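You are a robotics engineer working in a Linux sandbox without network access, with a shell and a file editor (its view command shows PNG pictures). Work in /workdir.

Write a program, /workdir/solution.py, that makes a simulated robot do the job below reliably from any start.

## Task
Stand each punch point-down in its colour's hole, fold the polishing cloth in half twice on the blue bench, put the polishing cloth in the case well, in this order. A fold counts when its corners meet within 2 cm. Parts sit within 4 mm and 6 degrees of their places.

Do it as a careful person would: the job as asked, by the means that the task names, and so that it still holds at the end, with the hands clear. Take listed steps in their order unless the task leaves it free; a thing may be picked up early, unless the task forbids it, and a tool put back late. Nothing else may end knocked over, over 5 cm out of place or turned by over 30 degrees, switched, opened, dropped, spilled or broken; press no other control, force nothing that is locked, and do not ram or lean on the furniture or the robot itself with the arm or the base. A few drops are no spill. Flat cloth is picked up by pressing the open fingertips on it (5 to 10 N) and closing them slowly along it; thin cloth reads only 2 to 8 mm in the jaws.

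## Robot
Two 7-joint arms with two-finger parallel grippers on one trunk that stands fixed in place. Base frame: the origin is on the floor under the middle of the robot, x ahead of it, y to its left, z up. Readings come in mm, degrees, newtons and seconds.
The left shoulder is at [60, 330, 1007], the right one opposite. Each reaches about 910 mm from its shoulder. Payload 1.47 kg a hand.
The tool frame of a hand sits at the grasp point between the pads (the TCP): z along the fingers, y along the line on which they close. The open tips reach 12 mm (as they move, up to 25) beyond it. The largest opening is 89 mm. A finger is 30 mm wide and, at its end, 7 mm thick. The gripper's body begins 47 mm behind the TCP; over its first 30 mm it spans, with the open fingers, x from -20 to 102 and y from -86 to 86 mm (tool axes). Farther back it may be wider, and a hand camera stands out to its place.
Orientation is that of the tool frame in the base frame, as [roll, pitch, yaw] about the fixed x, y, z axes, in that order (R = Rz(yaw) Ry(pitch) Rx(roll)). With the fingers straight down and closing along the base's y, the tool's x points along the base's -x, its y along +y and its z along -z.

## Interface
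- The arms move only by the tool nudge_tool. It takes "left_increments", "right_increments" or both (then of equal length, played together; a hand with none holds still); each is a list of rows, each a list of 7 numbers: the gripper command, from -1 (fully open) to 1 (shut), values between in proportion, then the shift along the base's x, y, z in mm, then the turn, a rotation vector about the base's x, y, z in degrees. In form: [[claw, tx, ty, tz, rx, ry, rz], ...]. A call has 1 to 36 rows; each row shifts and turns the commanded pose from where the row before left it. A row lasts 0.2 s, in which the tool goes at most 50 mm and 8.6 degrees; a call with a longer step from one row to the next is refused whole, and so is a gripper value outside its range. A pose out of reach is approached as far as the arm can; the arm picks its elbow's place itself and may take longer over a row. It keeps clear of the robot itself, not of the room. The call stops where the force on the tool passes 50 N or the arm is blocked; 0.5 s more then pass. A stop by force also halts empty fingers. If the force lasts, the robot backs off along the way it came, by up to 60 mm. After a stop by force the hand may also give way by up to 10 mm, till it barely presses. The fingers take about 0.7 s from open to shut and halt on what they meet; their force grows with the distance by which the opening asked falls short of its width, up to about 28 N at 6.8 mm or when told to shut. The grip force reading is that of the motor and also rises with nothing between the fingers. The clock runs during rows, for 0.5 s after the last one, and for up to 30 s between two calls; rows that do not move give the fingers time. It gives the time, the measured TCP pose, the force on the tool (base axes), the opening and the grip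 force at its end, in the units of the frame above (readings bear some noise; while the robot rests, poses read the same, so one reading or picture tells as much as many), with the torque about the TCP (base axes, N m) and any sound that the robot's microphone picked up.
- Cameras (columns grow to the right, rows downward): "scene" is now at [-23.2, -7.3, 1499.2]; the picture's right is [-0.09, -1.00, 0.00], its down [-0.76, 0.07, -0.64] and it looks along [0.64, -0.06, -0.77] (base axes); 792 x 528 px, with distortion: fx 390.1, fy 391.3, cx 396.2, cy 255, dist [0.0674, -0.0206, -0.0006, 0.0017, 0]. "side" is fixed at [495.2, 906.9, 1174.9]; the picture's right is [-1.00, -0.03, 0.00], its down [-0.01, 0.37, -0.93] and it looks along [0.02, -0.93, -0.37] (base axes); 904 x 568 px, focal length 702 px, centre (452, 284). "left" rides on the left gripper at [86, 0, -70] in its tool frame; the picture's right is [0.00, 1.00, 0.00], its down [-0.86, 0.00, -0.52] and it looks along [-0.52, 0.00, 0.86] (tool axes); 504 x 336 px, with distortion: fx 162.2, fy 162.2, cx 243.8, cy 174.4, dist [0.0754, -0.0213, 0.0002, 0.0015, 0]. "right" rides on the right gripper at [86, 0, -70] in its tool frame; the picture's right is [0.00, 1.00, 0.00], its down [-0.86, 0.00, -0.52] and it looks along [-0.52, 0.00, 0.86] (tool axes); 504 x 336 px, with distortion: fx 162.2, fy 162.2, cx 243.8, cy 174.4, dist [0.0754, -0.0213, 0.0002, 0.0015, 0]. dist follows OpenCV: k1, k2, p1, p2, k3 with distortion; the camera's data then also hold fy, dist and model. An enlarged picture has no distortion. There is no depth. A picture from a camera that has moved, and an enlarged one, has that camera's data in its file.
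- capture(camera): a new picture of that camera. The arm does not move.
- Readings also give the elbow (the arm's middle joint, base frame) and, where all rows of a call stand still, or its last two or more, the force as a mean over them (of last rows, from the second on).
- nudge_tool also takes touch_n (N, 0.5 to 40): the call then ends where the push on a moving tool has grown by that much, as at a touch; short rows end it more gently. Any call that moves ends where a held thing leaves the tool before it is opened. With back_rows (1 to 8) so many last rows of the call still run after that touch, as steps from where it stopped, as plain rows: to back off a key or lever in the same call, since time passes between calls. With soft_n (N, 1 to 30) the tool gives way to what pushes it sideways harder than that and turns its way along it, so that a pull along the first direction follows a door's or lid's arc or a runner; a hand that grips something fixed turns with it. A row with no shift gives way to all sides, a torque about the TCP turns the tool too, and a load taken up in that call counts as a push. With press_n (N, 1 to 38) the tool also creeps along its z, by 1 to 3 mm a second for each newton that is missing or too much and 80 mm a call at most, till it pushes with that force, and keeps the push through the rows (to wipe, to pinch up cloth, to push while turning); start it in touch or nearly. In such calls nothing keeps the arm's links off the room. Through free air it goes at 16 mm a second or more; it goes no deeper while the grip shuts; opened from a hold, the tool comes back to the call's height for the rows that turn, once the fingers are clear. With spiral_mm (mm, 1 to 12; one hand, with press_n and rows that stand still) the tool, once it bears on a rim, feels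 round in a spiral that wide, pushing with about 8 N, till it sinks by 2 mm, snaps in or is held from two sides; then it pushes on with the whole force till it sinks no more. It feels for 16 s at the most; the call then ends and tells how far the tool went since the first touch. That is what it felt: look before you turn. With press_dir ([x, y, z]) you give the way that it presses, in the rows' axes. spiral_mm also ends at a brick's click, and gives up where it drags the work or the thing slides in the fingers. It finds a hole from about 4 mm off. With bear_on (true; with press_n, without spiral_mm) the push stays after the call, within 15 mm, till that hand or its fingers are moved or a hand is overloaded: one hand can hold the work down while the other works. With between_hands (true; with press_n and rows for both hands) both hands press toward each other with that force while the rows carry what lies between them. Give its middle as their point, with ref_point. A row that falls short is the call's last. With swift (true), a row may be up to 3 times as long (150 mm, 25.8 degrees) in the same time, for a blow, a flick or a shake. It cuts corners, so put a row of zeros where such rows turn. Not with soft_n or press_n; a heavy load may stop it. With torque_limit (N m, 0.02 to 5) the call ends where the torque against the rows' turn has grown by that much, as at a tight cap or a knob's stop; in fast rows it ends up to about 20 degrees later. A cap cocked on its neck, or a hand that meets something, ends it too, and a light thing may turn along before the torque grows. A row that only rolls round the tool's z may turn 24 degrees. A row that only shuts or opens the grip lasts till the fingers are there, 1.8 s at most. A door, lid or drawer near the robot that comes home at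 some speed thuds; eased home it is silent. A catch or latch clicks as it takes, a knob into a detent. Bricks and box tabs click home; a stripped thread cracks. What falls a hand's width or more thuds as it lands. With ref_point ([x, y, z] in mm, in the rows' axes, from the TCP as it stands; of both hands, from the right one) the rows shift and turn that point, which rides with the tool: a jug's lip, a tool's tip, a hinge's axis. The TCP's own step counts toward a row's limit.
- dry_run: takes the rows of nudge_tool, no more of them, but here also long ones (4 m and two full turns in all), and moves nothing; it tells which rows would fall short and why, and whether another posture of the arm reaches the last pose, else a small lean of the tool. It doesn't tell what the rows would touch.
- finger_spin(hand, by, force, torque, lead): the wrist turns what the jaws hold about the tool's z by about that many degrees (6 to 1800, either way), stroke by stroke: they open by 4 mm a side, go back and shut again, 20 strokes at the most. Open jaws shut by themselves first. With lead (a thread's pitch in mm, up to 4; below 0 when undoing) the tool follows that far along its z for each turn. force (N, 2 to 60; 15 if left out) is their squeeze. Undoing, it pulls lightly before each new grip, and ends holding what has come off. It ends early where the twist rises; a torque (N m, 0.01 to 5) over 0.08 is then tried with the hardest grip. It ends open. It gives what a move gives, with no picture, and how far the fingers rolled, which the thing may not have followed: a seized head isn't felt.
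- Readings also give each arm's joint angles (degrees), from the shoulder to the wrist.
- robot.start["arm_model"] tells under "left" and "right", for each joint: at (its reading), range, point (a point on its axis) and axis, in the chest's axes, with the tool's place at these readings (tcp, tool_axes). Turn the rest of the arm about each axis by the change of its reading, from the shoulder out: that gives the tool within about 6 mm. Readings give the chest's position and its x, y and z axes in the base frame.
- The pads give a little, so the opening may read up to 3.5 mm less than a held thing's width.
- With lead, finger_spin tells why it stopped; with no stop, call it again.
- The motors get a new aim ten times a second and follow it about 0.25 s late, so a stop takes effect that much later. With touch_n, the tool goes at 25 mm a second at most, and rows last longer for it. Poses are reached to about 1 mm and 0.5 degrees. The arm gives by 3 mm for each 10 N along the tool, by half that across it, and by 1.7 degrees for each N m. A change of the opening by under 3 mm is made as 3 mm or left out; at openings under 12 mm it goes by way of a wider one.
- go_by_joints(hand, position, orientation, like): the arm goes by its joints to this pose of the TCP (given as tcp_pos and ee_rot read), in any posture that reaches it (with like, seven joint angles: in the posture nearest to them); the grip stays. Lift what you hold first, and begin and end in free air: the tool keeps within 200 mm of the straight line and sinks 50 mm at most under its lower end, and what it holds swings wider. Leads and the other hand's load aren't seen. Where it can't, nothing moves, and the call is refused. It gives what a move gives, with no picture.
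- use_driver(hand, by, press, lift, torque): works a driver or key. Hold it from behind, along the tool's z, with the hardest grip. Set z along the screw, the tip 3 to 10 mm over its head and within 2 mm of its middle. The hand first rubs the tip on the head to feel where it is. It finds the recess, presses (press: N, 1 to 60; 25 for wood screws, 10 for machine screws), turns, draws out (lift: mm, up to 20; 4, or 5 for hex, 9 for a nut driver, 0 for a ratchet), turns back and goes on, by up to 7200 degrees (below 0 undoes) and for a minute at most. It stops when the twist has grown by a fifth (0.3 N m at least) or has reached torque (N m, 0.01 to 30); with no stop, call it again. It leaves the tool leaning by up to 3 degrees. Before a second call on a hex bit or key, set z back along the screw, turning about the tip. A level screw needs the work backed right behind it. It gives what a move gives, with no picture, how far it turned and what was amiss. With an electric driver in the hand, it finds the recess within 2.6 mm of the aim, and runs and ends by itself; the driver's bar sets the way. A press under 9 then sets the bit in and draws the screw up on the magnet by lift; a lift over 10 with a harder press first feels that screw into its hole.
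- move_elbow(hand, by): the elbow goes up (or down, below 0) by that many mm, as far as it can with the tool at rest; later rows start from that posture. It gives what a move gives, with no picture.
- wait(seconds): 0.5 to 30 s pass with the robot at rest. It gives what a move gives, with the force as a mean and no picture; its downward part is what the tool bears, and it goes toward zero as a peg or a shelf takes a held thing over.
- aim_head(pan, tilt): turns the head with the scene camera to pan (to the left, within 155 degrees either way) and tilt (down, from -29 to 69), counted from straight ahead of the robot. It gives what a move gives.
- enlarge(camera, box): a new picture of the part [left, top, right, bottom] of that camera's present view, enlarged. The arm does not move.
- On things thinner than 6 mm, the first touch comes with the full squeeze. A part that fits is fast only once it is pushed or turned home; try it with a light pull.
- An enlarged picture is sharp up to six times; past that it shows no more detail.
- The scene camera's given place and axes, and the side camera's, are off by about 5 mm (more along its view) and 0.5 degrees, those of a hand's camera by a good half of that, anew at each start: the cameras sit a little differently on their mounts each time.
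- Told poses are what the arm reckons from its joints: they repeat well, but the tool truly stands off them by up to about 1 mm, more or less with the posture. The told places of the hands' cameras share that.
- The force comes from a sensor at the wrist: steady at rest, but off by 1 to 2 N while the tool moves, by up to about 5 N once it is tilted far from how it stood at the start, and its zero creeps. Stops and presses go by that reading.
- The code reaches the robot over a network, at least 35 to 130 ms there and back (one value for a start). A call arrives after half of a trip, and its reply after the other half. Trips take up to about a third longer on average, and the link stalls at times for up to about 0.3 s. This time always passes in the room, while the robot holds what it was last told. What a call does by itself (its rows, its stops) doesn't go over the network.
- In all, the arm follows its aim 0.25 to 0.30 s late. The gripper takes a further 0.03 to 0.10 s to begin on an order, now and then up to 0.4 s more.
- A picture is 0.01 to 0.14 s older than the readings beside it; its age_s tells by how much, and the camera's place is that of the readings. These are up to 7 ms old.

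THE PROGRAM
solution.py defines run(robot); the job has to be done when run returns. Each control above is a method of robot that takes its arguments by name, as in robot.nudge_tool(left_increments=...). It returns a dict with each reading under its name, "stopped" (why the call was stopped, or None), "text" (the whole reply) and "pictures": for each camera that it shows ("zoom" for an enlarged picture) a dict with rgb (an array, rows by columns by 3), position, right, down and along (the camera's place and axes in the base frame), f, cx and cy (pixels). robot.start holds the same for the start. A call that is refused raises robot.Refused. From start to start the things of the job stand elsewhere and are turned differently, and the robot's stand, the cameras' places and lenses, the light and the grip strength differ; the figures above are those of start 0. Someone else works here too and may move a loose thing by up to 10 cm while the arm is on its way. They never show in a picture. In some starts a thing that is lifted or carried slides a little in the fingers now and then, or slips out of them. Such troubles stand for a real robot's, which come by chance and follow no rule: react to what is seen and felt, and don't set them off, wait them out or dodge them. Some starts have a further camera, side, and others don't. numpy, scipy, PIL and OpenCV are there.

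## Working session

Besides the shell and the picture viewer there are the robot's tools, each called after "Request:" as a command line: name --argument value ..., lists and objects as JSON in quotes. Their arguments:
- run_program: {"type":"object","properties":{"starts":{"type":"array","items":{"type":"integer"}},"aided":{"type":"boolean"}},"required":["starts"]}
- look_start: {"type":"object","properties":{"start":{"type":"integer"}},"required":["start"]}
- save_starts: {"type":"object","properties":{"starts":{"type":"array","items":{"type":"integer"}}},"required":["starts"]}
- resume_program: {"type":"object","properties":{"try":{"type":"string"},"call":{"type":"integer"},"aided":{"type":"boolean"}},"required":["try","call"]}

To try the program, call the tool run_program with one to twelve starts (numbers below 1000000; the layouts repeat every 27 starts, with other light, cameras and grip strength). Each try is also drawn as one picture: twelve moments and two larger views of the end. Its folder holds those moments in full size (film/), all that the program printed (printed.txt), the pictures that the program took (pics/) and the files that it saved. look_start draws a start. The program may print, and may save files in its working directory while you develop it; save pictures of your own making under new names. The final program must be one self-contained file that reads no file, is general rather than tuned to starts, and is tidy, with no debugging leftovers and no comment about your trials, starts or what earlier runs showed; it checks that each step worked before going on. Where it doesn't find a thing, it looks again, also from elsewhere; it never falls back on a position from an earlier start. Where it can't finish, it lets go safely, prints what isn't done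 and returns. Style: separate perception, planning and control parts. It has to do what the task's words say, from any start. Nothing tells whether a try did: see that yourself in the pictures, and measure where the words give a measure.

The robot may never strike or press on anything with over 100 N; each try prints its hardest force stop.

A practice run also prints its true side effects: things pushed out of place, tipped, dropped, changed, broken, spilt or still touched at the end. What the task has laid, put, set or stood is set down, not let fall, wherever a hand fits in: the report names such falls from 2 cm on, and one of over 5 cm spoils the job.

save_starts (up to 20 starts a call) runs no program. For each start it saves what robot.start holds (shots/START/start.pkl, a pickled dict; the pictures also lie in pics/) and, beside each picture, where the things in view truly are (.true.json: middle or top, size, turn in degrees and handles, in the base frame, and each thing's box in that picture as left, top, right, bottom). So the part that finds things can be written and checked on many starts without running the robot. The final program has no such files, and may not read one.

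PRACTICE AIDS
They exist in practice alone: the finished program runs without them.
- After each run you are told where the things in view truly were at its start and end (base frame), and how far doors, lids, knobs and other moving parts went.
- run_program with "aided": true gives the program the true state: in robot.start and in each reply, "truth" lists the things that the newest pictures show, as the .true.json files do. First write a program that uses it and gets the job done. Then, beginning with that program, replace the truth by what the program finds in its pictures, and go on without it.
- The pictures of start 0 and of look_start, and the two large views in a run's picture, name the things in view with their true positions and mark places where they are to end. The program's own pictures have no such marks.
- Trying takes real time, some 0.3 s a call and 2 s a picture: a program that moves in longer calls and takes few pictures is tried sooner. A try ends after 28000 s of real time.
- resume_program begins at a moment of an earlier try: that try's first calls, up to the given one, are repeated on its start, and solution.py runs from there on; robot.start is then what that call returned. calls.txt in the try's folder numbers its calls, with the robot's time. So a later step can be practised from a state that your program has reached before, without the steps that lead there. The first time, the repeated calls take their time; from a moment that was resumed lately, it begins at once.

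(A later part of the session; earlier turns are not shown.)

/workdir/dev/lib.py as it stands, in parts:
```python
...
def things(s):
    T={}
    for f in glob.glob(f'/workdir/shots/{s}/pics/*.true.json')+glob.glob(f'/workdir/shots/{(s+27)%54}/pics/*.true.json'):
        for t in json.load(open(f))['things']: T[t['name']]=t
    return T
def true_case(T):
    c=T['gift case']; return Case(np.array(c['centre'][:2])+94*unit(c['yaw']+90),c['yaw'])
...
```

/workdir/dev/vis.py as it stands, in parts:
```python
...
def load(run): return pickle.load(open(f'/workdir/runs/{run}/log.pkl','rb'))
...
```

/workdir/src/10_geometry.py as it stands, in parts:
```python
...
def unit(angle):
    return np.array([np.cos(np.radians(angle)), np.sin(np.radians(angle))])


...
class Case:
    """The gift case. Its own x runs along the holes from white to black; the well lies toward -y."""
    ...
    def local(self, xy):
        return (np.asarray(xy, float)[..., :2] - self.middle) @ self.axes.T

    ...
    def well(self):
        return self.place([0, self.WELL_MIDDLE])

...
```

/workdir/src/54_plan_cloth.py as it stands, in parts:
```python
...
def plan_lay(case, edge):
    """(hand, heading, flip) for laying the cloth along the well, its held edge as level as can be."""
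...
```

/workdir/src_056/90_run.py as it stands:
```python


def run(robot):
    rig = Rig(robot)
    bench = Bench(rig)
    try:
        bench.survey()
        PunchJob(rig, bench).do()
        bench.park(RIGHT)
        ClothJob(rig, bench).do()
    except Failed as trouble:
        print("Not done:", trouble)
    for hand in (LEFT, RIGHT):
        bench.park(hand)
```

```bash
cd /workdir; cat src/30_cloth_seen.py src/70_punches.py src/90_run.py; cat dev/ch.py dev/f3.py dev/ed.py
```

```text
def is_cloth(rgb):
    r, g, b = np.moveaxis(cv2.GaussianBlur(rgb, (0, 0), 0.7), -1, 0)
    return (g - b > 0.25 * g + 4) & (g > 0.62 * r)


Corner = namedtuple("Corner", "point inward index doubt")
Box = namedtuple("Box", "centre angle size")


class Outline:
    """The cloth's silhouette on the bench, as counter-clockwise points 1 mm apart."""

    def __init__(self, contour):
        smooth = ndimage.gaussian_filter1d(contour, 1.2, axis=0, mode="wrap")
        closed = np.vstack([smooth, smooth[:1]])
        run = np.r_[0, np.cumsum(np.linalg.norm(np.diff(closed, axis=0), axis=1))]
        steps = np.arange(0, run[-1], 1.0)
        self.points = np.stack([np.interp(steps, run, closed[:, i]) for i in (0, 1)], 1)
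        moments = cv2.moments(self.points.astype(np.float32))
        self.area = moments["m00"]
        self.centre = np.array([moments["m10"], moments["m01"]]) / self.area
        self.corners = self._corners()

    def arc(self, start, stop):
        return self.points.take(np.arange(start, stop), axis=0, mode="wrap")

    def _turning(self, span):
        ahead = np.roll(self.points, -span, 0) - self.points
        behind = self.points - np.roll(self.points, span, 0)
        return wrap(np.degrees(np.arctan2(*ahead.T[::-1]) - np.arctan2(*behind.T[::-1])))

    def _corners(self):
        """Convex bends of the outline. A real corner of the cloth is a crisp right angle with
        straight sides; `doubt` grows as a bend departs from that."""
        fine, medium, coarse = self._turning(8), self._turning(22), self._turning(45)
        strength = fine + medium
        peaks = (strength == ndimage.maximum_filter1d(strength, 41, mode="wrap")) & (medium > 28)
        found = []
        for i in np.flatnonzero(peaks):
            ends = self.arc(i - 25, i + 26)[[0, -1]]
            chord = bearing(ends[1] - ends[0])
            doubt = (0.4 * abs(fine[i] - 82) + 0.4 * abs(medium[i] - 87) + 0.3 * abs(coarse[i] - 89))
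            found.append(Corner(self.points[i], chord + 90, int(i), float(doubt)))
        return found

    def box(self, facing=0.0):
        """The smallest rectangle round the outline, its own x as near to `facing` as can be."""
        centre, size, angle = cv2.minAreaRect(self.points.astype(np.float32))
        quarters = round((facing - angle) / 90)
        return Box(np.array(centre), angle + 90 * quarters, np.roll(size, quarters))

    def lengthwise(self):
        """That rectangle with its own x along its longer sides."""
        box = self.box()
        return box if box.size[0] > box.size[1] else self.box(wrap(box.angle + 90, 180))

    def extreme(self, direction):
        return self.points[np.argmax(self.points @ unit(direction))]


def outline_of(view, mask):
    contour = view.contour(ndimage.binary_opening(mask, iterations=2))
    if contour is None or cv2.contourArea(contour.astype(np.float32)) < 0.06 * CLOTH_SIDE ** 2:
        return None
    return Outline(contour)


def hidden_by(solid, picture, view, z):
    """Mask of what a convex solid covers of the view, which is drawn at height z."""
    drop = (solid[:, 2:] - z) / (picture.position[2] - solid[:, 2:])
    return view.inside(solid[:, :2] + drop * (solid[:, :2] - picture.position[:2]))


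def find_cloth(picture, around, half, case):
    """Outline of the cloth on the bench near `around`. What the case covers is left out."""
    view = TopView(picture, around, half, BENCH_Z + 2, cell=max(0.5, half / 400))
    solid = np.r_[at_height(case.corners, BENCH_Z + 2), at_height(case.corners, WELL_RIM),
                  at_height(case.bar, HOLE_TOP)]
    covered = ndimage.binary_dilation(hidden_by(solid, picture, view, BENCH_Z + 2), iterations=int(5 / view.cell))
    return outline_of(view, is_cloth(view.rgb) & ~covered)


def find_cloth_in_case(picture, case):
    """Outline of the cloth if it lies in or on the case, whose wood is redder; else None."""
    view = TopView(picture, case.well, 300, HOLE_FLOOR + 4, cell=0.75)
    red, green, _ = np.moveaxis(cv2.GaussianBlur(view.rgb, (0, 0), 1.0), -1, 0)
    mask = is_cloth(view.rgb) & (green > 0.73 * red)
    label = np.r_[at_height(case.bar[2:], HOLE_FLOOR + 4), at_height(case.bar[2:], HOLE_TOP)]
    cloth = outline_of(view, mask & ~hidden_by(label, picture, view, HOLE_FLOOR + 4))
    return cloth if cloth is not None and case.beyond_case(cloth.points).min() < -12 else None


def is_flat(cloth):
    """Whether the outline is the full square, with no corner tucked in."""
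    angle = cloth.box().angle
    corners = np.array([cloth.extreme(angle + 45 + 90 * k) for k in range(4)])
    sides = np.linalg.norm(corners - np.roll(corners, 1, 0), axis=1)
    note("flat?", "%.3f" % (cloth.area / CLOTH_SIDE ** 2), sides)
    return cloth.area > 0.915 * CLOTH_SIDE ** 2 and sides.min() > CLOTH_SIDE - 22


def is_folded(cloth, times):
    """Whether the outline is the trim rectangle of a cloth folded that often. Layers that miss one
    another by 2 cm would widen it by at least 1 cm."""
    size = np.sort(cloth.box().size)
    excess = size - [CLOTH_SIDE / 2, CLOTH_SIDE / times]
    note("folded?", excess, "%.3f" % (cloth.area / size.prod()))
    return -14 < excess.min() and excess.max() < 14 and cloth.area > 0.9 * size.prod()


def middle_line(cloth, angle):
    """(centre, angle, length) of the line that halves the flat cloth, square to about that angle."""
    left, right = ((cloth.extreme(angle + side * 45) + cloth.extreme(angle + side * 135)) / 2 for side in (1, -1))
    return (left + right) / 2, bearing(left - right) - 90, length(left - right)


def far_side(cloth, origin, heading):
    """How far from `origin` the middle of the outline's side toward `heading` lies."""
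    along, across = np.array([unit(heading), unit(heading + 90)]) @ (cloth.points - origin).T
    along = along[np.abs(across) < max(45, np.abs(across).min() + 1)]
    return float(np.median(along[along > along.max() - 30]))


def find_bench_edge(picture, around, half):
    """The x of the bench's near edge."""
    view = TopView(picture, around, half, BENCH_Z, cell=half / 150)
    seen = view.rgb.sum(-1) > 0
    blue = ((unlike_bench(view.rgb) < 0.5) & seen).sum(1) / np.maximum(seen.sum(1), 1)
    rise = ndimage.gaussian_filter1d(blue, 3, order=1)
    return float(view.xy[np.argmax(rise), 0, 0]) if blue.max() - blue.min() > 0.4 else None


class PunchJob:
    """Moves the punches from the rack into their holes, longest first, with the right hand."""

    APPROACH_OPENING = 30.0
    MOST_TRIES = 6

    def __init__(self, rig, bench):
        self.rig, self.bench = rig, bench
        self.tries = dict.fromkeys(COLOURS, 0)

    def do(self):
        """Goes on until every punch has been seen in its hole, or has been given up."""
        bench = self.bench
        bench.locate_rack()
        while (colour := self.next_colour()) is not None:
            self.tries[colour] += 1
            try:
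                if self.transfer(colour):
                    bench.placed.append(colour)
                else:
                    self.recover(colour)
            except Failed as trouble:
                print("Trouble:", trouble)
                self.tries[colour] = self.MOST_TRIES
                self.let_go()
            if self.next_colour() is None:
                bench.check_holes(COLOURS)

    def next_colour(self):
        """Punches in wrong holes come first, those whose own holes are free foremost; then the longest."""
        bench = self.bench
        waiting = [colour for colour in COLOURS if colour not in bench.placed and self.tries[colour] < self.MOST_TRIES]
        return max(waiting, default=None, key=lambda colour: (
            all(length(xy - bench.case.hole(colour)) > 10 for xy in bench.strays.values()),
            colour in bench.strays, PUNCH_LENGTH[colour]))

    def recover(self, colour):
        """After a mishap, sees to it that the punch stands in some hole, and that its place is known."""
        rig, bench = self.rig, self.bench
        self.let_go()
        near = tip_of(rig.pose(RIGHT))
        bench.locate_rack()
        if colour not in bench.rack.punches:
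            bench.check_holes([colour])
            if colour not in bench.standing():
                Rescue(rig, bench).do(colour, near)
                bench.park(LEFT)
                bench.park(RIGHT)
                bench.locate_rack()

    def let_go(self):
        """Lowers a punch that is still in a hand onto the well's floor, where it cannot roll away."""
        rig = self.rig
        for hand in filter(rig.holds_punch, (LEFT, RIGHT)):
            above = leaning(hand, self.bench.case.well, SWING_HEIGHT - BENCH_Z - 40, rig.pose(hand).R)
            rig.go(hand, rig.raised(hand, above.p[2] - rig.pose(hand).p[2]), above, Pose(above.p - [0, 0, 130], above.R))
            rig.go(hand, rig.raised(hand, -150), touch_n=5)
            rig.jaws([hand], 40)

    def holding(self):
        return self.rig.holds_punch(RIGHT)

    def transfer(self, colour):
        bench = self.bench
        row = Rack(bench.case.middle, bench.case.angle, bench.strays) if colour in bench.strays else bench.rack
        if colour not in row.punches:
            return False
        others = punch_points({other: xy for other, xy in bench.standing().items() if other != colour})
        hold = plan_hold(colour, row, bench.case, others)
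        if hold is None:
            raise Failed(f"the {colour} punch or its hole is out of reach")
        note(colour, hold)
        return self.pick(colour, hold, row.punches[colour], yaw_at_rack(hold, colour, row, others)[1]) and self.place(colour, hold)

    def see_punch(self, colour, xy, reach):
        points = np.r_[circle(xy, 16 + reach, head_height(colour)), circle(xy, 16 + reach, HOLE_TOP)]
        return find_punch(self.rig.look(RIGHT, points), colour, xy, reach)

    def pick(self, colour, hold, near, yaw):
        """Takes the punch that stands near that place, and lifts it clear."""
        rig, top = self.rig, head_height(colour)
        if not self.bench.travel(RIGHT, hold.pose(near, top + hold.depth + 15, yaw), opening=self.APPROACH_OPENING):
            self.bench.park(RIGHT)
            return False
        xy = self.see_punch(colour, near, 7)
        note(" hover", None if xy is None else xy - near)
        if xy is None:
            return False
        grasp, clear = hold.pose(xy, top, yaw), hold.pose(xy, CARRY_HEIGHT + PUNCH_LENGTH[colour], yaw)
        rig.go(RIGHT, hold.pose(xy, top + hold.depth + 5, yaw), grasp, touch_n=8)
        if not rig.arrived(RIGHT, grasp, 3):
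            return False
        rig.jaws([RIGHT], 0)
        if self.holding():
            rig.go(RIGHT, clear, step=25)
        if not rig.arrived(RIGHT, clear, 6):
            if self.holding():
                rig.go(RIGHT, grasp, touch_n=8)
            rig.jaws([RIGHT], FINGER_ROOM)
            return False
        for row in (self.bench.rack.punches, self.bench.strays):
            row.pop(colour, None)
        return self.holding()

    def carry(self, colour, hold, yaw):
        """Takes the punch to above its hole; tells whether the arm got there."""
        rig, bench, case = self.rig, self.bench, self.bench.case
        route = carry_route(hold.axis(rig.pose(RIGHT)), case.hole(colour),
                            [bench.rack[:2], (case.middle, case.angle)], bench.standing().values())
        yaws = [yaw_of(rig.pose(RIGHT).R)] * (len(route) > 2) + [yaw] * len(route)
        way = [hold.pose(xy, CARRY_HEIGHT + PUNCH_LENGTH[colour], y) for xy, y in zip(route, yaws)]
        rig.go(RIGHT, *way, step=35)
        return rig.arrived(RIGHT, way[-1], 5)

    def place(self, colour, hold):
        """Stands the held punch in its hole; tells whether it is then seen there."""
        rig, bench, top, just_located = self.rig, self.bench, head_height(colour), False
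        for _ in range(5):
            near = bench.case.hole(colour)
            yaw = yaw_at_case(hold, colour, bench.case, punch_points(bench.standing()))[1]
            if yaw is None:
                return False
            arrived = self.carry(colour, hold, yaw)
            if not self.holding():
                return False
            if not arrived:
                note("carry short", colour)
                bench.park(RIGHT)
                continue
            picture = rig.look(RIGHT, circle(near, 32, HOLE_TOP))
            hole = find_hole(picture, colour, near, 9)
            note(" over", None if hole is None else hole - near, colour)
            if hole is None or not (just_located or shows_ring(picture, colour, hole)):
                bench.locate_case(RIGHT)
                rig.go(RIGHT, hold.pose(bench.case.hole(colour), SWING_HEIGHT, yaw))
                just_located = True
            elif self.insert(hold, hole, top, yaw):
                rig.jaws([RIGHT], FINGER_ROOM)
                rig.go(RIGHT, hold.pose(hole, top + hold.depth + 25, yaw), step=30)
                bench.case = Case(bench.case.middle + hole - near, bench.case.angle)
                seen = self.see_punch(colour, hole, 5)
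                note(" done", None if seen is None else seen - hole, colour)
                return seen is not None
            else:
                rig.go(RIGHT, hold.pose(hole, CARRY_HEIGHT + PUNCH_LENGTH[colour], yaw), step=25)
        return False

    def insert(self, hold, xy, top, yaw):
        """Lowers the punch by feel until it stands on the floor of the hole."""
        rig = self.rig
        seated = hold.pose(xy, top, yaw)
        rig.go(RIGHT, hold.pose(xy, top + HOLE_TOP - HOLE_FLOOR + 10, yaw))
        free, aim = rig.force(RIGHT), seated.p - [0, 0, 3]
        for attempt in range(5):
            before = rig.pose(RIGHT).p[2]
            rig.go(RIGHT, Pose(aim, seated.R), touch_n=7)
            above, push = rig.pose(RIGHT).p[2] - seated.p[2], rig.force(RIGHT) - free
            note(" insert", round(above, 1), push)
            stuck = before - rig.pose(RIGHT).p[2] < 2
            if not self.holding():
                return False
            if above < 4 or (stuck and above < 22):
                return True
            if stuck:
                rig.go(RIGHT, rig.raised(RIGHT, 2))
                rig.jaws([RIGHT], 0, 0, press_n=8, press_dir=DOWN, spiral_mm=4 + 2 * attempt)
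                note(" spiral", rig.state["text"][:300])
                aim[:2] = rig.pose(RIGHT).p[:2]
            else:
                aim[:2] += np.clip(0.3 * push[:2], -1.5, 1.5)
        return False


def run(robot):
    rig = Rig(robot)
    bench = Bench(rig)
    punches, cloth = PunchJob(rig, bench), ClothJob(rig, bench)
    stowed = False
    try:
        bench.survey()
        punches.do()
        bench.park(RIGHT)
        cloth.do()
        stowed = True
    except (Failed, robot.Refused) as trouble:
        print("Trouble:", trouble)
        with suppress(robot.Refused):
            (cloth if cloth.begun else punches).let_go()
    for hand in (LEFT, RIGHT):
        with suppress(robot.Refused):
            bench.park(hand)
    undone = [f"the {colour} punch is not in its hole" for colour in COLOURS if colour not in bench.placed]
    undone += [] if stowed else ["the cloth does not lie folded in the well"]
    print("Not done: " + "; ".join(undone) if undone else "Done.")
def truth_cloth(S,tag,rig=None,h=LEFT):
    if rig is not None:
        S.tag=tag; c=np.array(S.truth['polishing cloth']['centre'],float) if 'polishing cloth' in S.truth else np.array([550,350,740.])
        h=tip_of(rig.pose(h)); rig.look('scene',np.r_[circle(c,170,BENCH_Z),circle(h,120,h[2])]); S.tag=''
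    t=S.truth.get('polishing cloth')
    if not t: return
    K=np.array(t['own_corners']); d=lambda i,j:round(length(K[i]-K[j]))
    print('#%d %.0f'%(S.n,S.last['time_s']),tag,' '.join('%d,%d,%d'%(k[0],k[1],k[2]-740) for k in K),'open',t['lies_open'],'top',t['top_z']-740,'d',[d(0,1),d(1,2),d(2,3),d(3,0),d(0,2),d(1,3)])
def setup(S,calib=True):
    rig=Rig(S); b=Bench(rig); rig.rest(RIGHT,PARK[RIGHT]); b.locate_case(LEFT)
    if calib: b.calibrate(LEFT)
    b.locate_edge(); T=S.truth
    if 'gift case' in T: note('case err',b.case.middle-true_case(T).middle,'edge',b.edge,T['blue bench']['top'][0]-b.edge)
    return rig,b,Handling(rig)
def see(S,b,c,tag,r=250):
    S.tag=tag; o=b.locate_cloth(c,r); S.tag=''; truth_cloth(S,tag); K=np.array(S.truth['polishing cloth']['own_corners'])[:,:2] if 'polishing cloth' in S.truth else np.zeros((1,2))
    print('    area %.3f'%(o.area/CLOTH_SIDE**2),'box',o.box().size.round(),'corners',' '.join('%d@%.0f:%.0f'%(np.argmin(np.linalg.norm(K-k.point,axis=1)),np.linalg.norm(K-k.point,axis=1).min(),k.doubt) for k in o.corners))
    return o
def trial(S):
    rig=Rig(S); b=Bench(rig); rig.rest(RIGHT,PARK[RIGHT]); b.locate_case(LEFT); b.calibrate(LEFT)
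    ClothJob(rig,b).do()
import re
class F:
    def __init__(s,n):
        import glob; s.p=glob.glob(f'/workdir/src/{n}*.py')[0]; s.t=open(s.p).read()
    def __enter__(s): return s
    def __exit__(s,*a):
        if a[0] is None: open(s.p,'w').write(s.t)
    def sub(s,a,b):
        assert a in s.t,(s.p,a); s.t=s.t.replace(a,b)
    def get(s,name):
        m=re.search(r'^def %s\(.*?(?=^def |^class |^[A-Z#]|\Z)'%name,s.t,re.S|re.M) or re.search(r'^    def %s\(.*?(?=^    def |^\S|\Z)'%name,s.t,re.S|re.M)
        return m.group(0)
    def put(s,name,new):
        old=s.get(name); tail=old[len(old.rstrip('\n')):]; s.t=s.t.replace(old,new.strip('\n')+tail if new else '')
    def after(s,name,new):
        old=s.get(name); gap='\n\n' if old.startswith(' ') else '\n\n\n'; body=old.rstrip('\n'); s.t=s.t.replace(old,body+gap+new.strip('\n')+old[len(body):])
```

```bash
cd /workdir; cat src/10_geometry.py src/50_plan_reach.py; ls runs | tail -30
```

```text
"""Punches into their holes, then the polishing cloth folded twice and laid in the case well.

Units are mm, degrees and newtons; places are in the robot's base frame.
The file has four parts: geometry, perception, planning and control.
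"""
from collections import namedtuple
from contextlib import suppress
from copy import copy
from itertools import combinations, product

import cv2
import numpy as np
from scipy import ndimage, optimize
from scipy.sparse.csgraph import dijkstra
from scipy.spatial.transform import Rotation

LEFT, RIGHT = "left", "right"
SHOULDER = {LEFT: np.array([60.0, 330.0, 1007.0]), RIGHT: np.array([60.0, -330.0, 1007.0])}
OPEN = 89.0                 # widest opening of the jaws
TIP = 25.0                  # the shut fingertips stand this far beyond the TCP
CAMERA_IN_TOOL = np.array([86.0, 0.0, -70.0])
CAMERA_AXIS = np.array([-0.517, 0.0, 0.856])
DOWN = [0.0, 0.0, -1.0]

BENCH_Z = 740.0
CLOTH_SIDE = 295.0

COLOURS = ("white", "yellow", "orange", "red", "pink", "purple", "blue", "green", "black")
PUNCH_LENGTH = {colour: 112.0 + 4 * i for i, colour in enumerate(COLOURS)}
PUNCH_RADIUS = 6.0
PIN_RADIUS = {colour: 1.0 + 0.5 * i for i, colour in enumerate(COLOURS)}
HEAD_RADIUS = 4.9           # of the flat on the head
SLEEVE = (9.0, 45.0)        # the coloured grip runs between these distances from the head
PITCH = 31.0                # spacing of the holes, in the case and in the rack
HOLE_TOP = BENCH_Z + 62
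HOLE_FLOOR = BENCH_Z + 6    # also the floor of the case well
WELL_RIM = BENCH_Z + 32


# ----------------------------------------------------------------------------------------------
# Geometry
# ----------------------------------------------------------------------------------------------

Pose = namedtuple("Pose", "p R")


def unit(angle):
    return np.array([np.cos(np.radians(angle)), np.sin(np.radians(angle))])


def bearing(v):
    return float(np.degrees(np.arctan2(v[1], v[0])))


def wrap(angle, period=360.0):
    return (angle + period / 2) % period - period / 2


def nearest(angle, to, period):
    """The angle, changed by whole periods so that it lies closest to `to`."""
    return to + wrap(angle - to, period)


def length(v):
    return float(np.linalg.norm(v))


def at_height(xy, z):
    xy = np.asarray(xy, float)[..., :2]
    return np.concatenate([xy, np.broadcast_to(z, xy.shape[:-1])[..., None]], -1)


def circle(centre, radius, z, count=8):
    return at_height(np.asarray(centre)[:2] + radius * unit(np.arange(count) * 360 / count).T, z)


def turn(axis, angle):
    return Rotation.from_euler(axis, angle, degrees=True).as_matrix()


def pointing_down(yaw, pitch=0.0, roll=0.0):
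    """Tool axes with the camera side toward `yaw`; the fingers lean toward that side by `pitch`
    and toward yaw + 90 by `roll`."""
    return turn("z", yaw) @ turn("x", roll) @ turn("y", -pitch) @ np.diag([1.0, -1.0, -1.0])


def yaw_of(R):
    return float(np.degrees(np.arctan2(R[0, 1], -R[1, 1])))


def lean_of(R):
    return float(np.degrees(np.arccos(np.clip(-R[2, 2], -1, 1))))


def azimuth(hand, point):
    return bearing(np.asarray(point)[:2] - SHOULDER[hand][:2])


def tip_pose(xy, height, R):
    """The pose that puts the shut fingertips at xy, `height` above the bench."""
    return Pose(at_height(xy, BENCH_Z + height) - TIP * R[:, 2], R)


def tip_of(pose):
    return pose.p + TIP * pose.R[:, 2]


def backed(pose, by):
    """The pose, drawn back along the fingers."""
    return Pose(pose.p - by * pose.R[:, 2], pose.R)


def tip_reach(opening):
    """How far the fingertips stand beyond the TCP at this opening; they swing on 55 mm links."""
    return np.sqrt(55.0 ** 2 - (opening / 2 - 9.0) ** 2) - 30.0


class Case:
    """The gift case. Its own x runs along the holes from white to black; the well lies toward -y."""

    HALF_LENGTH, BAR_HALF_WIDTH, WELL_MIDDLE, WELL_FRONT, WALL = 148.0, 22.0, -113.0, -210.0, 7.0
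    RING = (7.7, 12.6)

    def __init__(self, middle, angle):
        self.middle, self.angle = np.asarray(middle, float), float(angle)
        self.axes = np.array([unit(angle), unit(angle + 90)])

    def place(self, local):
        return self.middle + np.asarray(local, float) @ self.axes

    def local(self, xy):
        return (np.asarray(xy, float)[..., :2] - self.middle) @ self.axes.T

    def hole(self, colour):
        return self.place([(COLOURS.index(colour) - 4) * PITCH, 0])

    @property
    def well(self):
        return self.place([0, self.WELL_MIDDLE])

    @property
    def corners(self):
        x, back, front = self.HALF_LENGTH, self.BAR_HALF_WIDTH, self.WELL_FRONT
        return self.place([[x, back], [-x, back], [-x, front], [x, front]])

    @property
    def bar(self):
        """Corners of the raised bar that has the holes."""
        return self.place(np.array([[1, 1], [-1, 1], [-1, -1], [1, -1]]) * [self.HALF_LENGTH, self.BAR_HALF_WIDTH])

    def beyond_well(self, xy):
        """How far points lie outside the well's walls; below zero inside."""
        half = [self.HALF_LENGTH - self.WALL, -self.BAR_HALF_WIDTH - self.WELL_MIDDLE]
        return (np.abs(self.local(xy) - [0, self.WELL_MIDDLE]) - half).max(-1)

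    def beyond_case(self, xy):
        """How far points lie outside the case; below zero inside."""
        middle = (self.WELL_FRONT + self.BAR_HALF_WIDTH) / 2
        return (np.abs(self.local(xy) - [0, middle]) - [self.HALF_LENGTH, self.BAR_HALF_WIDTH - middle]).max(-1)

    @property
    def left_end(self):
        return float(self.corners[:, 1].max())


def head_height(colour):
    """Height of the head of a punch that stands in a hole."""
    return HOLE_FLOOR + PUNCH_LENGTH[colour]


def row_holes(middle, angle):
    return middle + np.outer(np.arange(-4, 5) * PITCH, unit(angle))




# ----------------------------------------------------------------------------------------------
# Planning: places in, poses out
# ----------------------------------------------------------------------------------------------

WRIST_REACH = 618.0


def stretch(hand, pose):
    """Distance from the shoulder to the wrist that this pose asks for."""
    along = pose.R[:, 2]
    to_flange = pose.p - 247 * along - SHOULDER[hand]
    across = to_flange - along * (to_flange @ along)
    return length(to_flange - 76 * across / length(across))


def reachable(hand, pose, margin=0.0):
    swivel = abs(wrap(yaw_of(pose.R) - azimuth(hand, pose.p)))
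    return stretch(hand, pose) < WRIST_REACH - margin and swivel < 150


def hand_boxes(opening):
    """The gripper as boxes (low, high) in the tool frame; it is the same on both sides of y = 0."""
    tip, gap = tip_reach(opening), opening / 2
    boxes = [((-15.5, gap, tip - far), (15.5, gap + 7 + 0.4 * far, tip - near))
             for near, far in ((0, 8), (8, 16), (16, 26), (26, 40), (40, 72))]
    boxes += [((-20, 0, -77), (20, gap + 44, -47)),      # knuckles
              ((20, 0, -100), (102, 48, -47)),           # camera
              ((-42, 0, -250), (42, 64, -77)),           # housing
              ((-80, 0, -165), (0, 35, -95))]            # connector
    return np.array(boxes, float)


def clearance(pose, opening, points):
    """Least distance from the gripper to the points."""
    if len(points) == 0:
        return np.inf
    local = (points - pose.p) @ pose.R
    local[:, 1] = np.abs(local[:, 1])
    boxes = hand_boxes(opening)[:, None]
    outside = np.maximum(np.maximum(boxes[:, :, 0] - local, local - boxes[:, :, 1]), 0)
    return float(np.sqrt((outside ** 2).sum(-1).min()))


def punch_points(standing):
    """Points on the surface of standing punches, given as {colour: xy}."""
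    rings = [circle(xy, PUNCH_RADIUS + 0.3, head_height(colour) - drop)
             for colour, xy in standing.items() for drop in (0, 7, 15, 30, 50)]
    return np.concatenate(rings) if rings else np.empty((0, 3))


def viewpoint(hand, target, distance, yaw, pitch):
    """A pose whose camera looks at the target from that distance, drawn in toward the arm if need be."""
    R = pointing_down(yaw, pitch)
    pose = Pose(np.asarray(target, float) - R @ (distance * CAMERA_AXIS + CAMERA_IN_TOOL), R)
    inward = -at_height(unit(azimuth(hand, pose.p)), 0)
    for _ in range(40):
        if stretch(hand, pose) < WRIST_REACH - 10:
            break
        pose = Pose(pose.p + 10 * inward, R)
    return pose
041_start12
042_start12
043_start8
044_start0
045_start8
046_start0
046_start11
046_start8
047_start0
048_start11
049_start11
050_start0
051_start8
052_start8
053_start8
054_start54
054_start60
054_start62
055_start55
055_start57
055_start64
056_start56
056_start58
056_start63
057_start88
057_start93
057_start99
058_start88
059_start88
060_start88
```

```bash
cd /workdir; cat dev/lib.py; ls dev; cat dev/g1.py; cat > /tmp/lay1.py <<'E'
exec(open('/workdir/dev/lib.py').read())
import json,glob
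for n in range(27):
    T={}
    for f in glob.glob(f'/workdir/shots/{n}/pics/*.true.json'):
        d=json.load(open(f)); 
        for t in (d if isinstance(d,list) else d.get('things',[])): T[t['name']]=t
    c=T['gift case']; case=Case(np.array(c['centre'][:2])+94*unit(c['yaw']+90),c['yaw']); edge=T['blue bench']['top'][0]-423
    k=T['tempering block']
    print(n,'well',case.well.round(),'ang',round(case.angle),'edge',round(edge),'rack',k['centre'][:2],round(k['yaw']),'local',case.local(np.array(k['centre'][:2])).round(),plan_lay(case,edge))
E
python /tmp/lay1.py
```

```text
import glob,json,pickle
_src=''.join(open(f).read() for f in sorted(glob.glob('/workdir/src/*.py')))
exec(compile(_src,'SRC','exec'))
def things(s):
    T={}
    for f in glob.glob(f'/workdir/shots/{s}/pics/*.true.json')+glob.glob(f'/workdir/shots/{(s+27)%54}/pics/*.true.json'):
        for t in json.load(open(f))['things']: T[t['name']]=t
    return T
def true_case(T):
    c=T['gift case']; return Case(np.array(c['centre'][:2])+94*unit(c['yaw']+90),c['yaw'])
def true_punches(T): return {c:np.array(T[c+' grip punch']['centre'][:2]) for c in COLOURS if c+' grip punch' in T}
all.py
base.py
c2.py
c3.py
c4.py
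c5.py
c6.py
c7.py
c8.py
c9.py
ch.py
cl.py
d1.py
d2.py
e1.py
e10.py
e11.py
e12.py
e2.py
e3.py
e4.py
e5.py
e6.py
e7.py
e8.py
e9.py
ed.py
f1.py
f2.py
f3.py
g1.py
head.py
k1.py
lib.py
m.py
p1.py
p2.py
r1.py
r2.py
r3.py
r4.py
r5.py
r6.py
r7.py
show.py
stowpics.py
t_case.py
t_corner.py
t_plan.py
t_rack.py
t_scene.py
vis.py

def trial(S):
    global VERBOSE,SHOW
    VERBOSE=True; SHOW=RIGHT; rig=Rig(S); rig.opening[RIGHT]=0; rig.mount_error[RIGHT]=np.array([-0.4, 0.2, -6.3, -0.1, 0.1, 0.0])
    for i in range(2):
        rig.capture(RIGHT); print(S.truth['orange grip punch'],S.last['right_tcp_pos'],S.last['right_ee_rot'],S.last['right_contact_force'],S.last['right_moment'])
        rig.look(RIGHT,circle([585.6,-9.3],25,HOLE_TOP))
        rig.go(RIGHT,rig.raised(RIGHT,10))Traceback (most recent call last):
  File "/tmp/lay1.py", line 9, in <module>
    k=T['tempering block']
      ~^^^^^^^^^^^^^^^^^^^
KeyError: 'tempering block'
```

```bash
cd /workdir; cat > /tmp/lay1.py <<'E'
exec(open('/workdir/dev/lib.py').read())
for n in range(27):
    T=things(n); case=true_case(T); edge=T['blue bench']['top'][0]-423
    k=T.get('tempering block')
    print(n,'well',case.well.round(),'ang',round(case.angle),'edge',round(edge),'rack',k and (k['centre'][:2],round(k['yaw']),case.local(np.array(k['centre'][:2])).round()),plan_lay(case,edge))
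E
python /tmp/lay1.py
```

```text
0 well [577.  37.] ang -21 edge 332 rack None ('left', 180, 0)
1 well [699. -45.] ang -178 edge 332 rack ([503.0, -372.0], -6, array([208., 207.])) ('left', 180, 0)
2 well [649. -36.] ang 60 edge 332 rack ([553.0, -312.0], 0, array([-288., -168.])) ('left', 180, 0)
3 well [658. -77.] ang 76 edge 382 rack None ('left', 180, 0)
4 well [710. -26.] ang 172 edge 332 rack None ('left', 180, 0)
5 well [654. -49.] ang -103 edge 382 rack None ('right', 180, 0)
6 well [693. 103.] ang 170 edge 332 rack None ('left', 180, 0)
7 well [713.   1.] ang 66 edge 332 rack ([548.0, -252.0], 10, array([-299.,  -65.])) ('right', 0, 180)
8 well [705. -79.] ang 92 edge 432 rack ([707.0, -385.0], 10, array([-306., -104.])) ('right', 0, 180)
9 well [726. -86.] ang 104 edge 382 rack None ('right', 0, 180)
10 well [ 746. -119.] ang 33 edge 332 rack None ('right', 0, 180)
11 well [676. -63.] ang -19 edge 232 rack ([507.0, -325.0], 11, array([ -74., -416.])) ('left', 0, 180)
12 well [718.  46.] ang 85 edge 382 rack None ('left', 180, 0)
13 well [609.  -5.] ang -153 edge 332 rack None ('left', 0, 0)
14 well [ 610. -103.] ang -47 edge 282 rack ([600.0, -405.0], -22, array([ 214., -326.])) ('left', 180, 0)
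15 well [597.  21.] ang 172 edge 332 rack None ('left', 180, 0)
16 well [693. -30.] ang -169 edge 382 rack None ('right', 180, 0)
17 well [ 754. -141.] ang 45 edge 332 rack ([588.0, -389.0], -2, array([-293., -170.])) ('right', 0, 180)
18 well [667.  75.] ang 162 edge 332 rack None ('left', 180, 0)
19 well [574.  64.] ang 8 edge 282 rack ([477.0, -225.0], 7, array([-136., -386.])) ('left', 180, 0)
20 well [682. 118.] ang 179 edge 332 rack None ('left', 180, 0)
21 well [630.  -9.] ang 134 edge 332 rack None ('left', 180, 0)
22 well [616. -40.] ang 169 edge 332 rack None ('left', 180, 0)
23 well [674. -75.] ang 48 edge 332 rack None ('right', 0, 180)
24 well [ 602. -132.] ang -24 edge 332 rack None ('right', 180, 0)
25 well [709. -88.] ang 171 edge 332 rack None ('left', 180, 0)
26 well [622. -26.] ang -125 edge 332 rack None ('right', 180, 0)
```

```bash
cd /workdir; for d in runs/05[0-7]*; do echo == $d; grep -n -E "lay |cloth well|hold|page" $d/printed.txt | tail -5 | cut -c1-220; grep -E "^#.* cloth " $d/printed.txt | tail -3 | cut -c1-200; done
```

```text
== runs/050_start0
2:#5 229 lay left [159.0, 0.0, 1.0, 25.0, 73.3]
4:#14 246  hold (5.2, 28.3)
7:#28 266 cloth well [577.2, 37.3] | open 0.26 top 27 d [4, 5, 5, 14, 15, 19] 496,-5,11 493,-1,10 497,-2,8 506,-14,7 [587.0, 33.0, 751.0]
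#20 256 cloth over | open 0.07 top 174 d [6, 10, 11, 12, 14, 16] 471,11,27 473,12,15 478,10,18 482,3,24 
#23 259 cloth laid | open 0.23 top 43 d [4, 6, 6, 15, 15, 20] 497,-5,11 493,-1,10 498,-3,8 507,-15,7 
#28 266 cloth well [577.2, 37.3] | open 0.26 top 27 d [4, 5, 5, 14, 15, 19] 496,-5,11 493,-1,10 497,-2,8 506,-14,7 [587.0, 33.0, 751.0]
== runs/051_start8
2:#5 230 lay right [92.0, 180.0, 10.8, 28.1, 133.9]
5:#21 265  hold (14.5, 24.1)
8:#36 283 cloth well [705.0, -79.3] | open 0.26 top 33 d [7, 12, 19, 44, 50, 61] [7, 7, 9, 9] [704.0, -101.0, 753.0]
#27 273 cloth over | open 0.09 top 185 d [6, 27, 38, 40, 42, 43] 789,-13,62 786,-7,36 766,17,61 763,21,57 
#30 276 cloth laid | open 0.21 top 47 d [7, 12, 19, 44, 51, 61] [7, 7, 9, 9] 
#36 283 cloth well [705.0, -79.3] | open 0.26 top 33 d [7, 12, 19, 44, 50, 61] [7, 7, 9, 9] [704.0, -101.0, 753.0]
== runs/052_start8
12:#25 274  hold (16.8, 20.3)
#5 252 cloth [485.1, 91.5] | open 0.27 top 9 d [8, 9, 12, 20, 20, 28] 541,163,9 559,162,1 531,163,2 539,159,2 
== runs/053_start8
== runs/054_start54
== runs/054_start60
== runs/054_start62
64:#229 413  hold (2.4, 28.6) (2.7, 11.2)
70:#262 474  hold (3.6, 27.8)
71:#264 477  page 291.4 14.8 -2.5
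75:#276 495 lay right [9.7, 180.0, 9.1, 28.1, inf]
#270 488 cloth [629.8, 599.0] | open 0.27 top 17 d [3, 3, 6, 13, 13, 13] 700,673,2 702,671,1 693,663,6 704,669,3 
#276 495 cloth [629.3, 599.0] | open 0.27 top 17 d [3, 3, 5, 12, 12, 12] 700,673,2 702,671,1 694,664,6 704,670,3 
#282 509 cloth [462.9, -186.3] | open 0.20 top 62 d [3, 10, 10, 16, 22, 22] 537,-121,3 538,-123,1 527,-139,12 539,-130,8 
== runs/055_start55
== runs/055_start57
== runs/055_start64
== runs/056_start56
== runs/056_start58
== runs/056_start63
== runs/057_start88
73:#363 667  hold (2.7, 28.1)
74:#365 670  page 292.7 15.5 -1.7
78:#377 688 lay right [0, 180]
81:#394 719  hold (6.5, 27.9)
84:#406 740 cloth well [713.6, 0.9] (array([706.,  -7.]), -11.9) | open 0.26 top 28 d [7, 7, 12, 13, 20, 23] 805,26,7 801,32,9 793,10,7 802,20,7 [710.0, -9.0, 751.0]
#383 698 cloth [376.7, 320.5] | open 0.26 top 12 d [6, 7, 9, 10, 11, 15] 448,395,5 451,391,1 441,392,12 450,394,12 
#389 707 cloth [378.7, 95.9] | open 0.26 top 15 d [3, 9, 11, 11, 14, 15] 448,171,3 449,169,1 441,162,11 450,169,12 
#406 740 cloth well [713.6, 0.9] (array([706.,  -7.]), -11.9) | open 0.26 top 28 d [7, 7, 12, 13, 20, 23] 805,26,7 801,32,9 793,10,7 802,20,7 [710.0, -9.0, 751.0]
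== runs/057_start93
27:#239 414  hold (2.8, 28.1)
28:#241 417  page 295.4 14.5 -3.3
32:#253 436 lay left [180, 0]
34:#263 456  hold (11.2, 27.8)
37:#275 479 cloth well [717.4, 46.2] (array([718.,  59.]), -12.7) | open 0.26 top 30 d [5, 19, 20, 28, 39, 43] 785,-3,7 764,16,7 784,-14,22 786,-18,20 [722.0, 55.0, 752.0]
#253 436 cloth [582.0, 600.0] | open 0.26 top 17 d [3, 9, 10, 11, 13, 15] 653,673,2 656,672,1 643,670,9 652,670,11 
#260 447 cloth [431.2, 597.9] | open 0.27 top 14 d [3, 9, 10, 11, 13, 15] 502,671,2 505,670,1 492,668,9 501,668,11 
#275 479 cloth well [717.4, 46.2] (array([718.,  59.]), -12.7) | open 0.26 top 30 d [5, 19, 20, 28, 39, 43] 785,-3,7 764,16,7 784,-14,22 786,-18,20 [722.0, 55.0, 752.0]
== runs/057_start99
32:#263 439  hold (3.6, 23.9)
33:#265 442  page 291.4 14.5 -2.3
37:#277 461 lay left [180, 0]
39:#287 479  hold (5.6, 23.9)
42:#299 502 cloth well [667.2, 75.9] (array([655.,  77.]), -10.4) | open 0.27 top 24 d [3, 9, 10, 10, 12, 12] 743,121,17 748,122,10 747,120,8 738,117,7 [657.0, 77.0, 750.0]
#277 461 cloth [530.5, 597.0] | open 0.27 top 17 d [3, 4, 6, 10, 11, 12] 598,662,10 604,671,4 601,670,3 600,667,1 
#284 471 cloth [380.9, 597.9] | open 0.28 top 17 d [2, 5, 6, 10, 11, 12] 449,663,10 455,671,4 453,671,3 452,667,1 
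#299 502 cloth well [667.2, 75.9] (array([655.,  77.]), -10.4) | open 0.27 top 24 d [3, 9, 10, 10, 12, 12] 743,121,17 748,122,10 747,120,8 738,117,7 [657.0, 77.0, 750.0]
```

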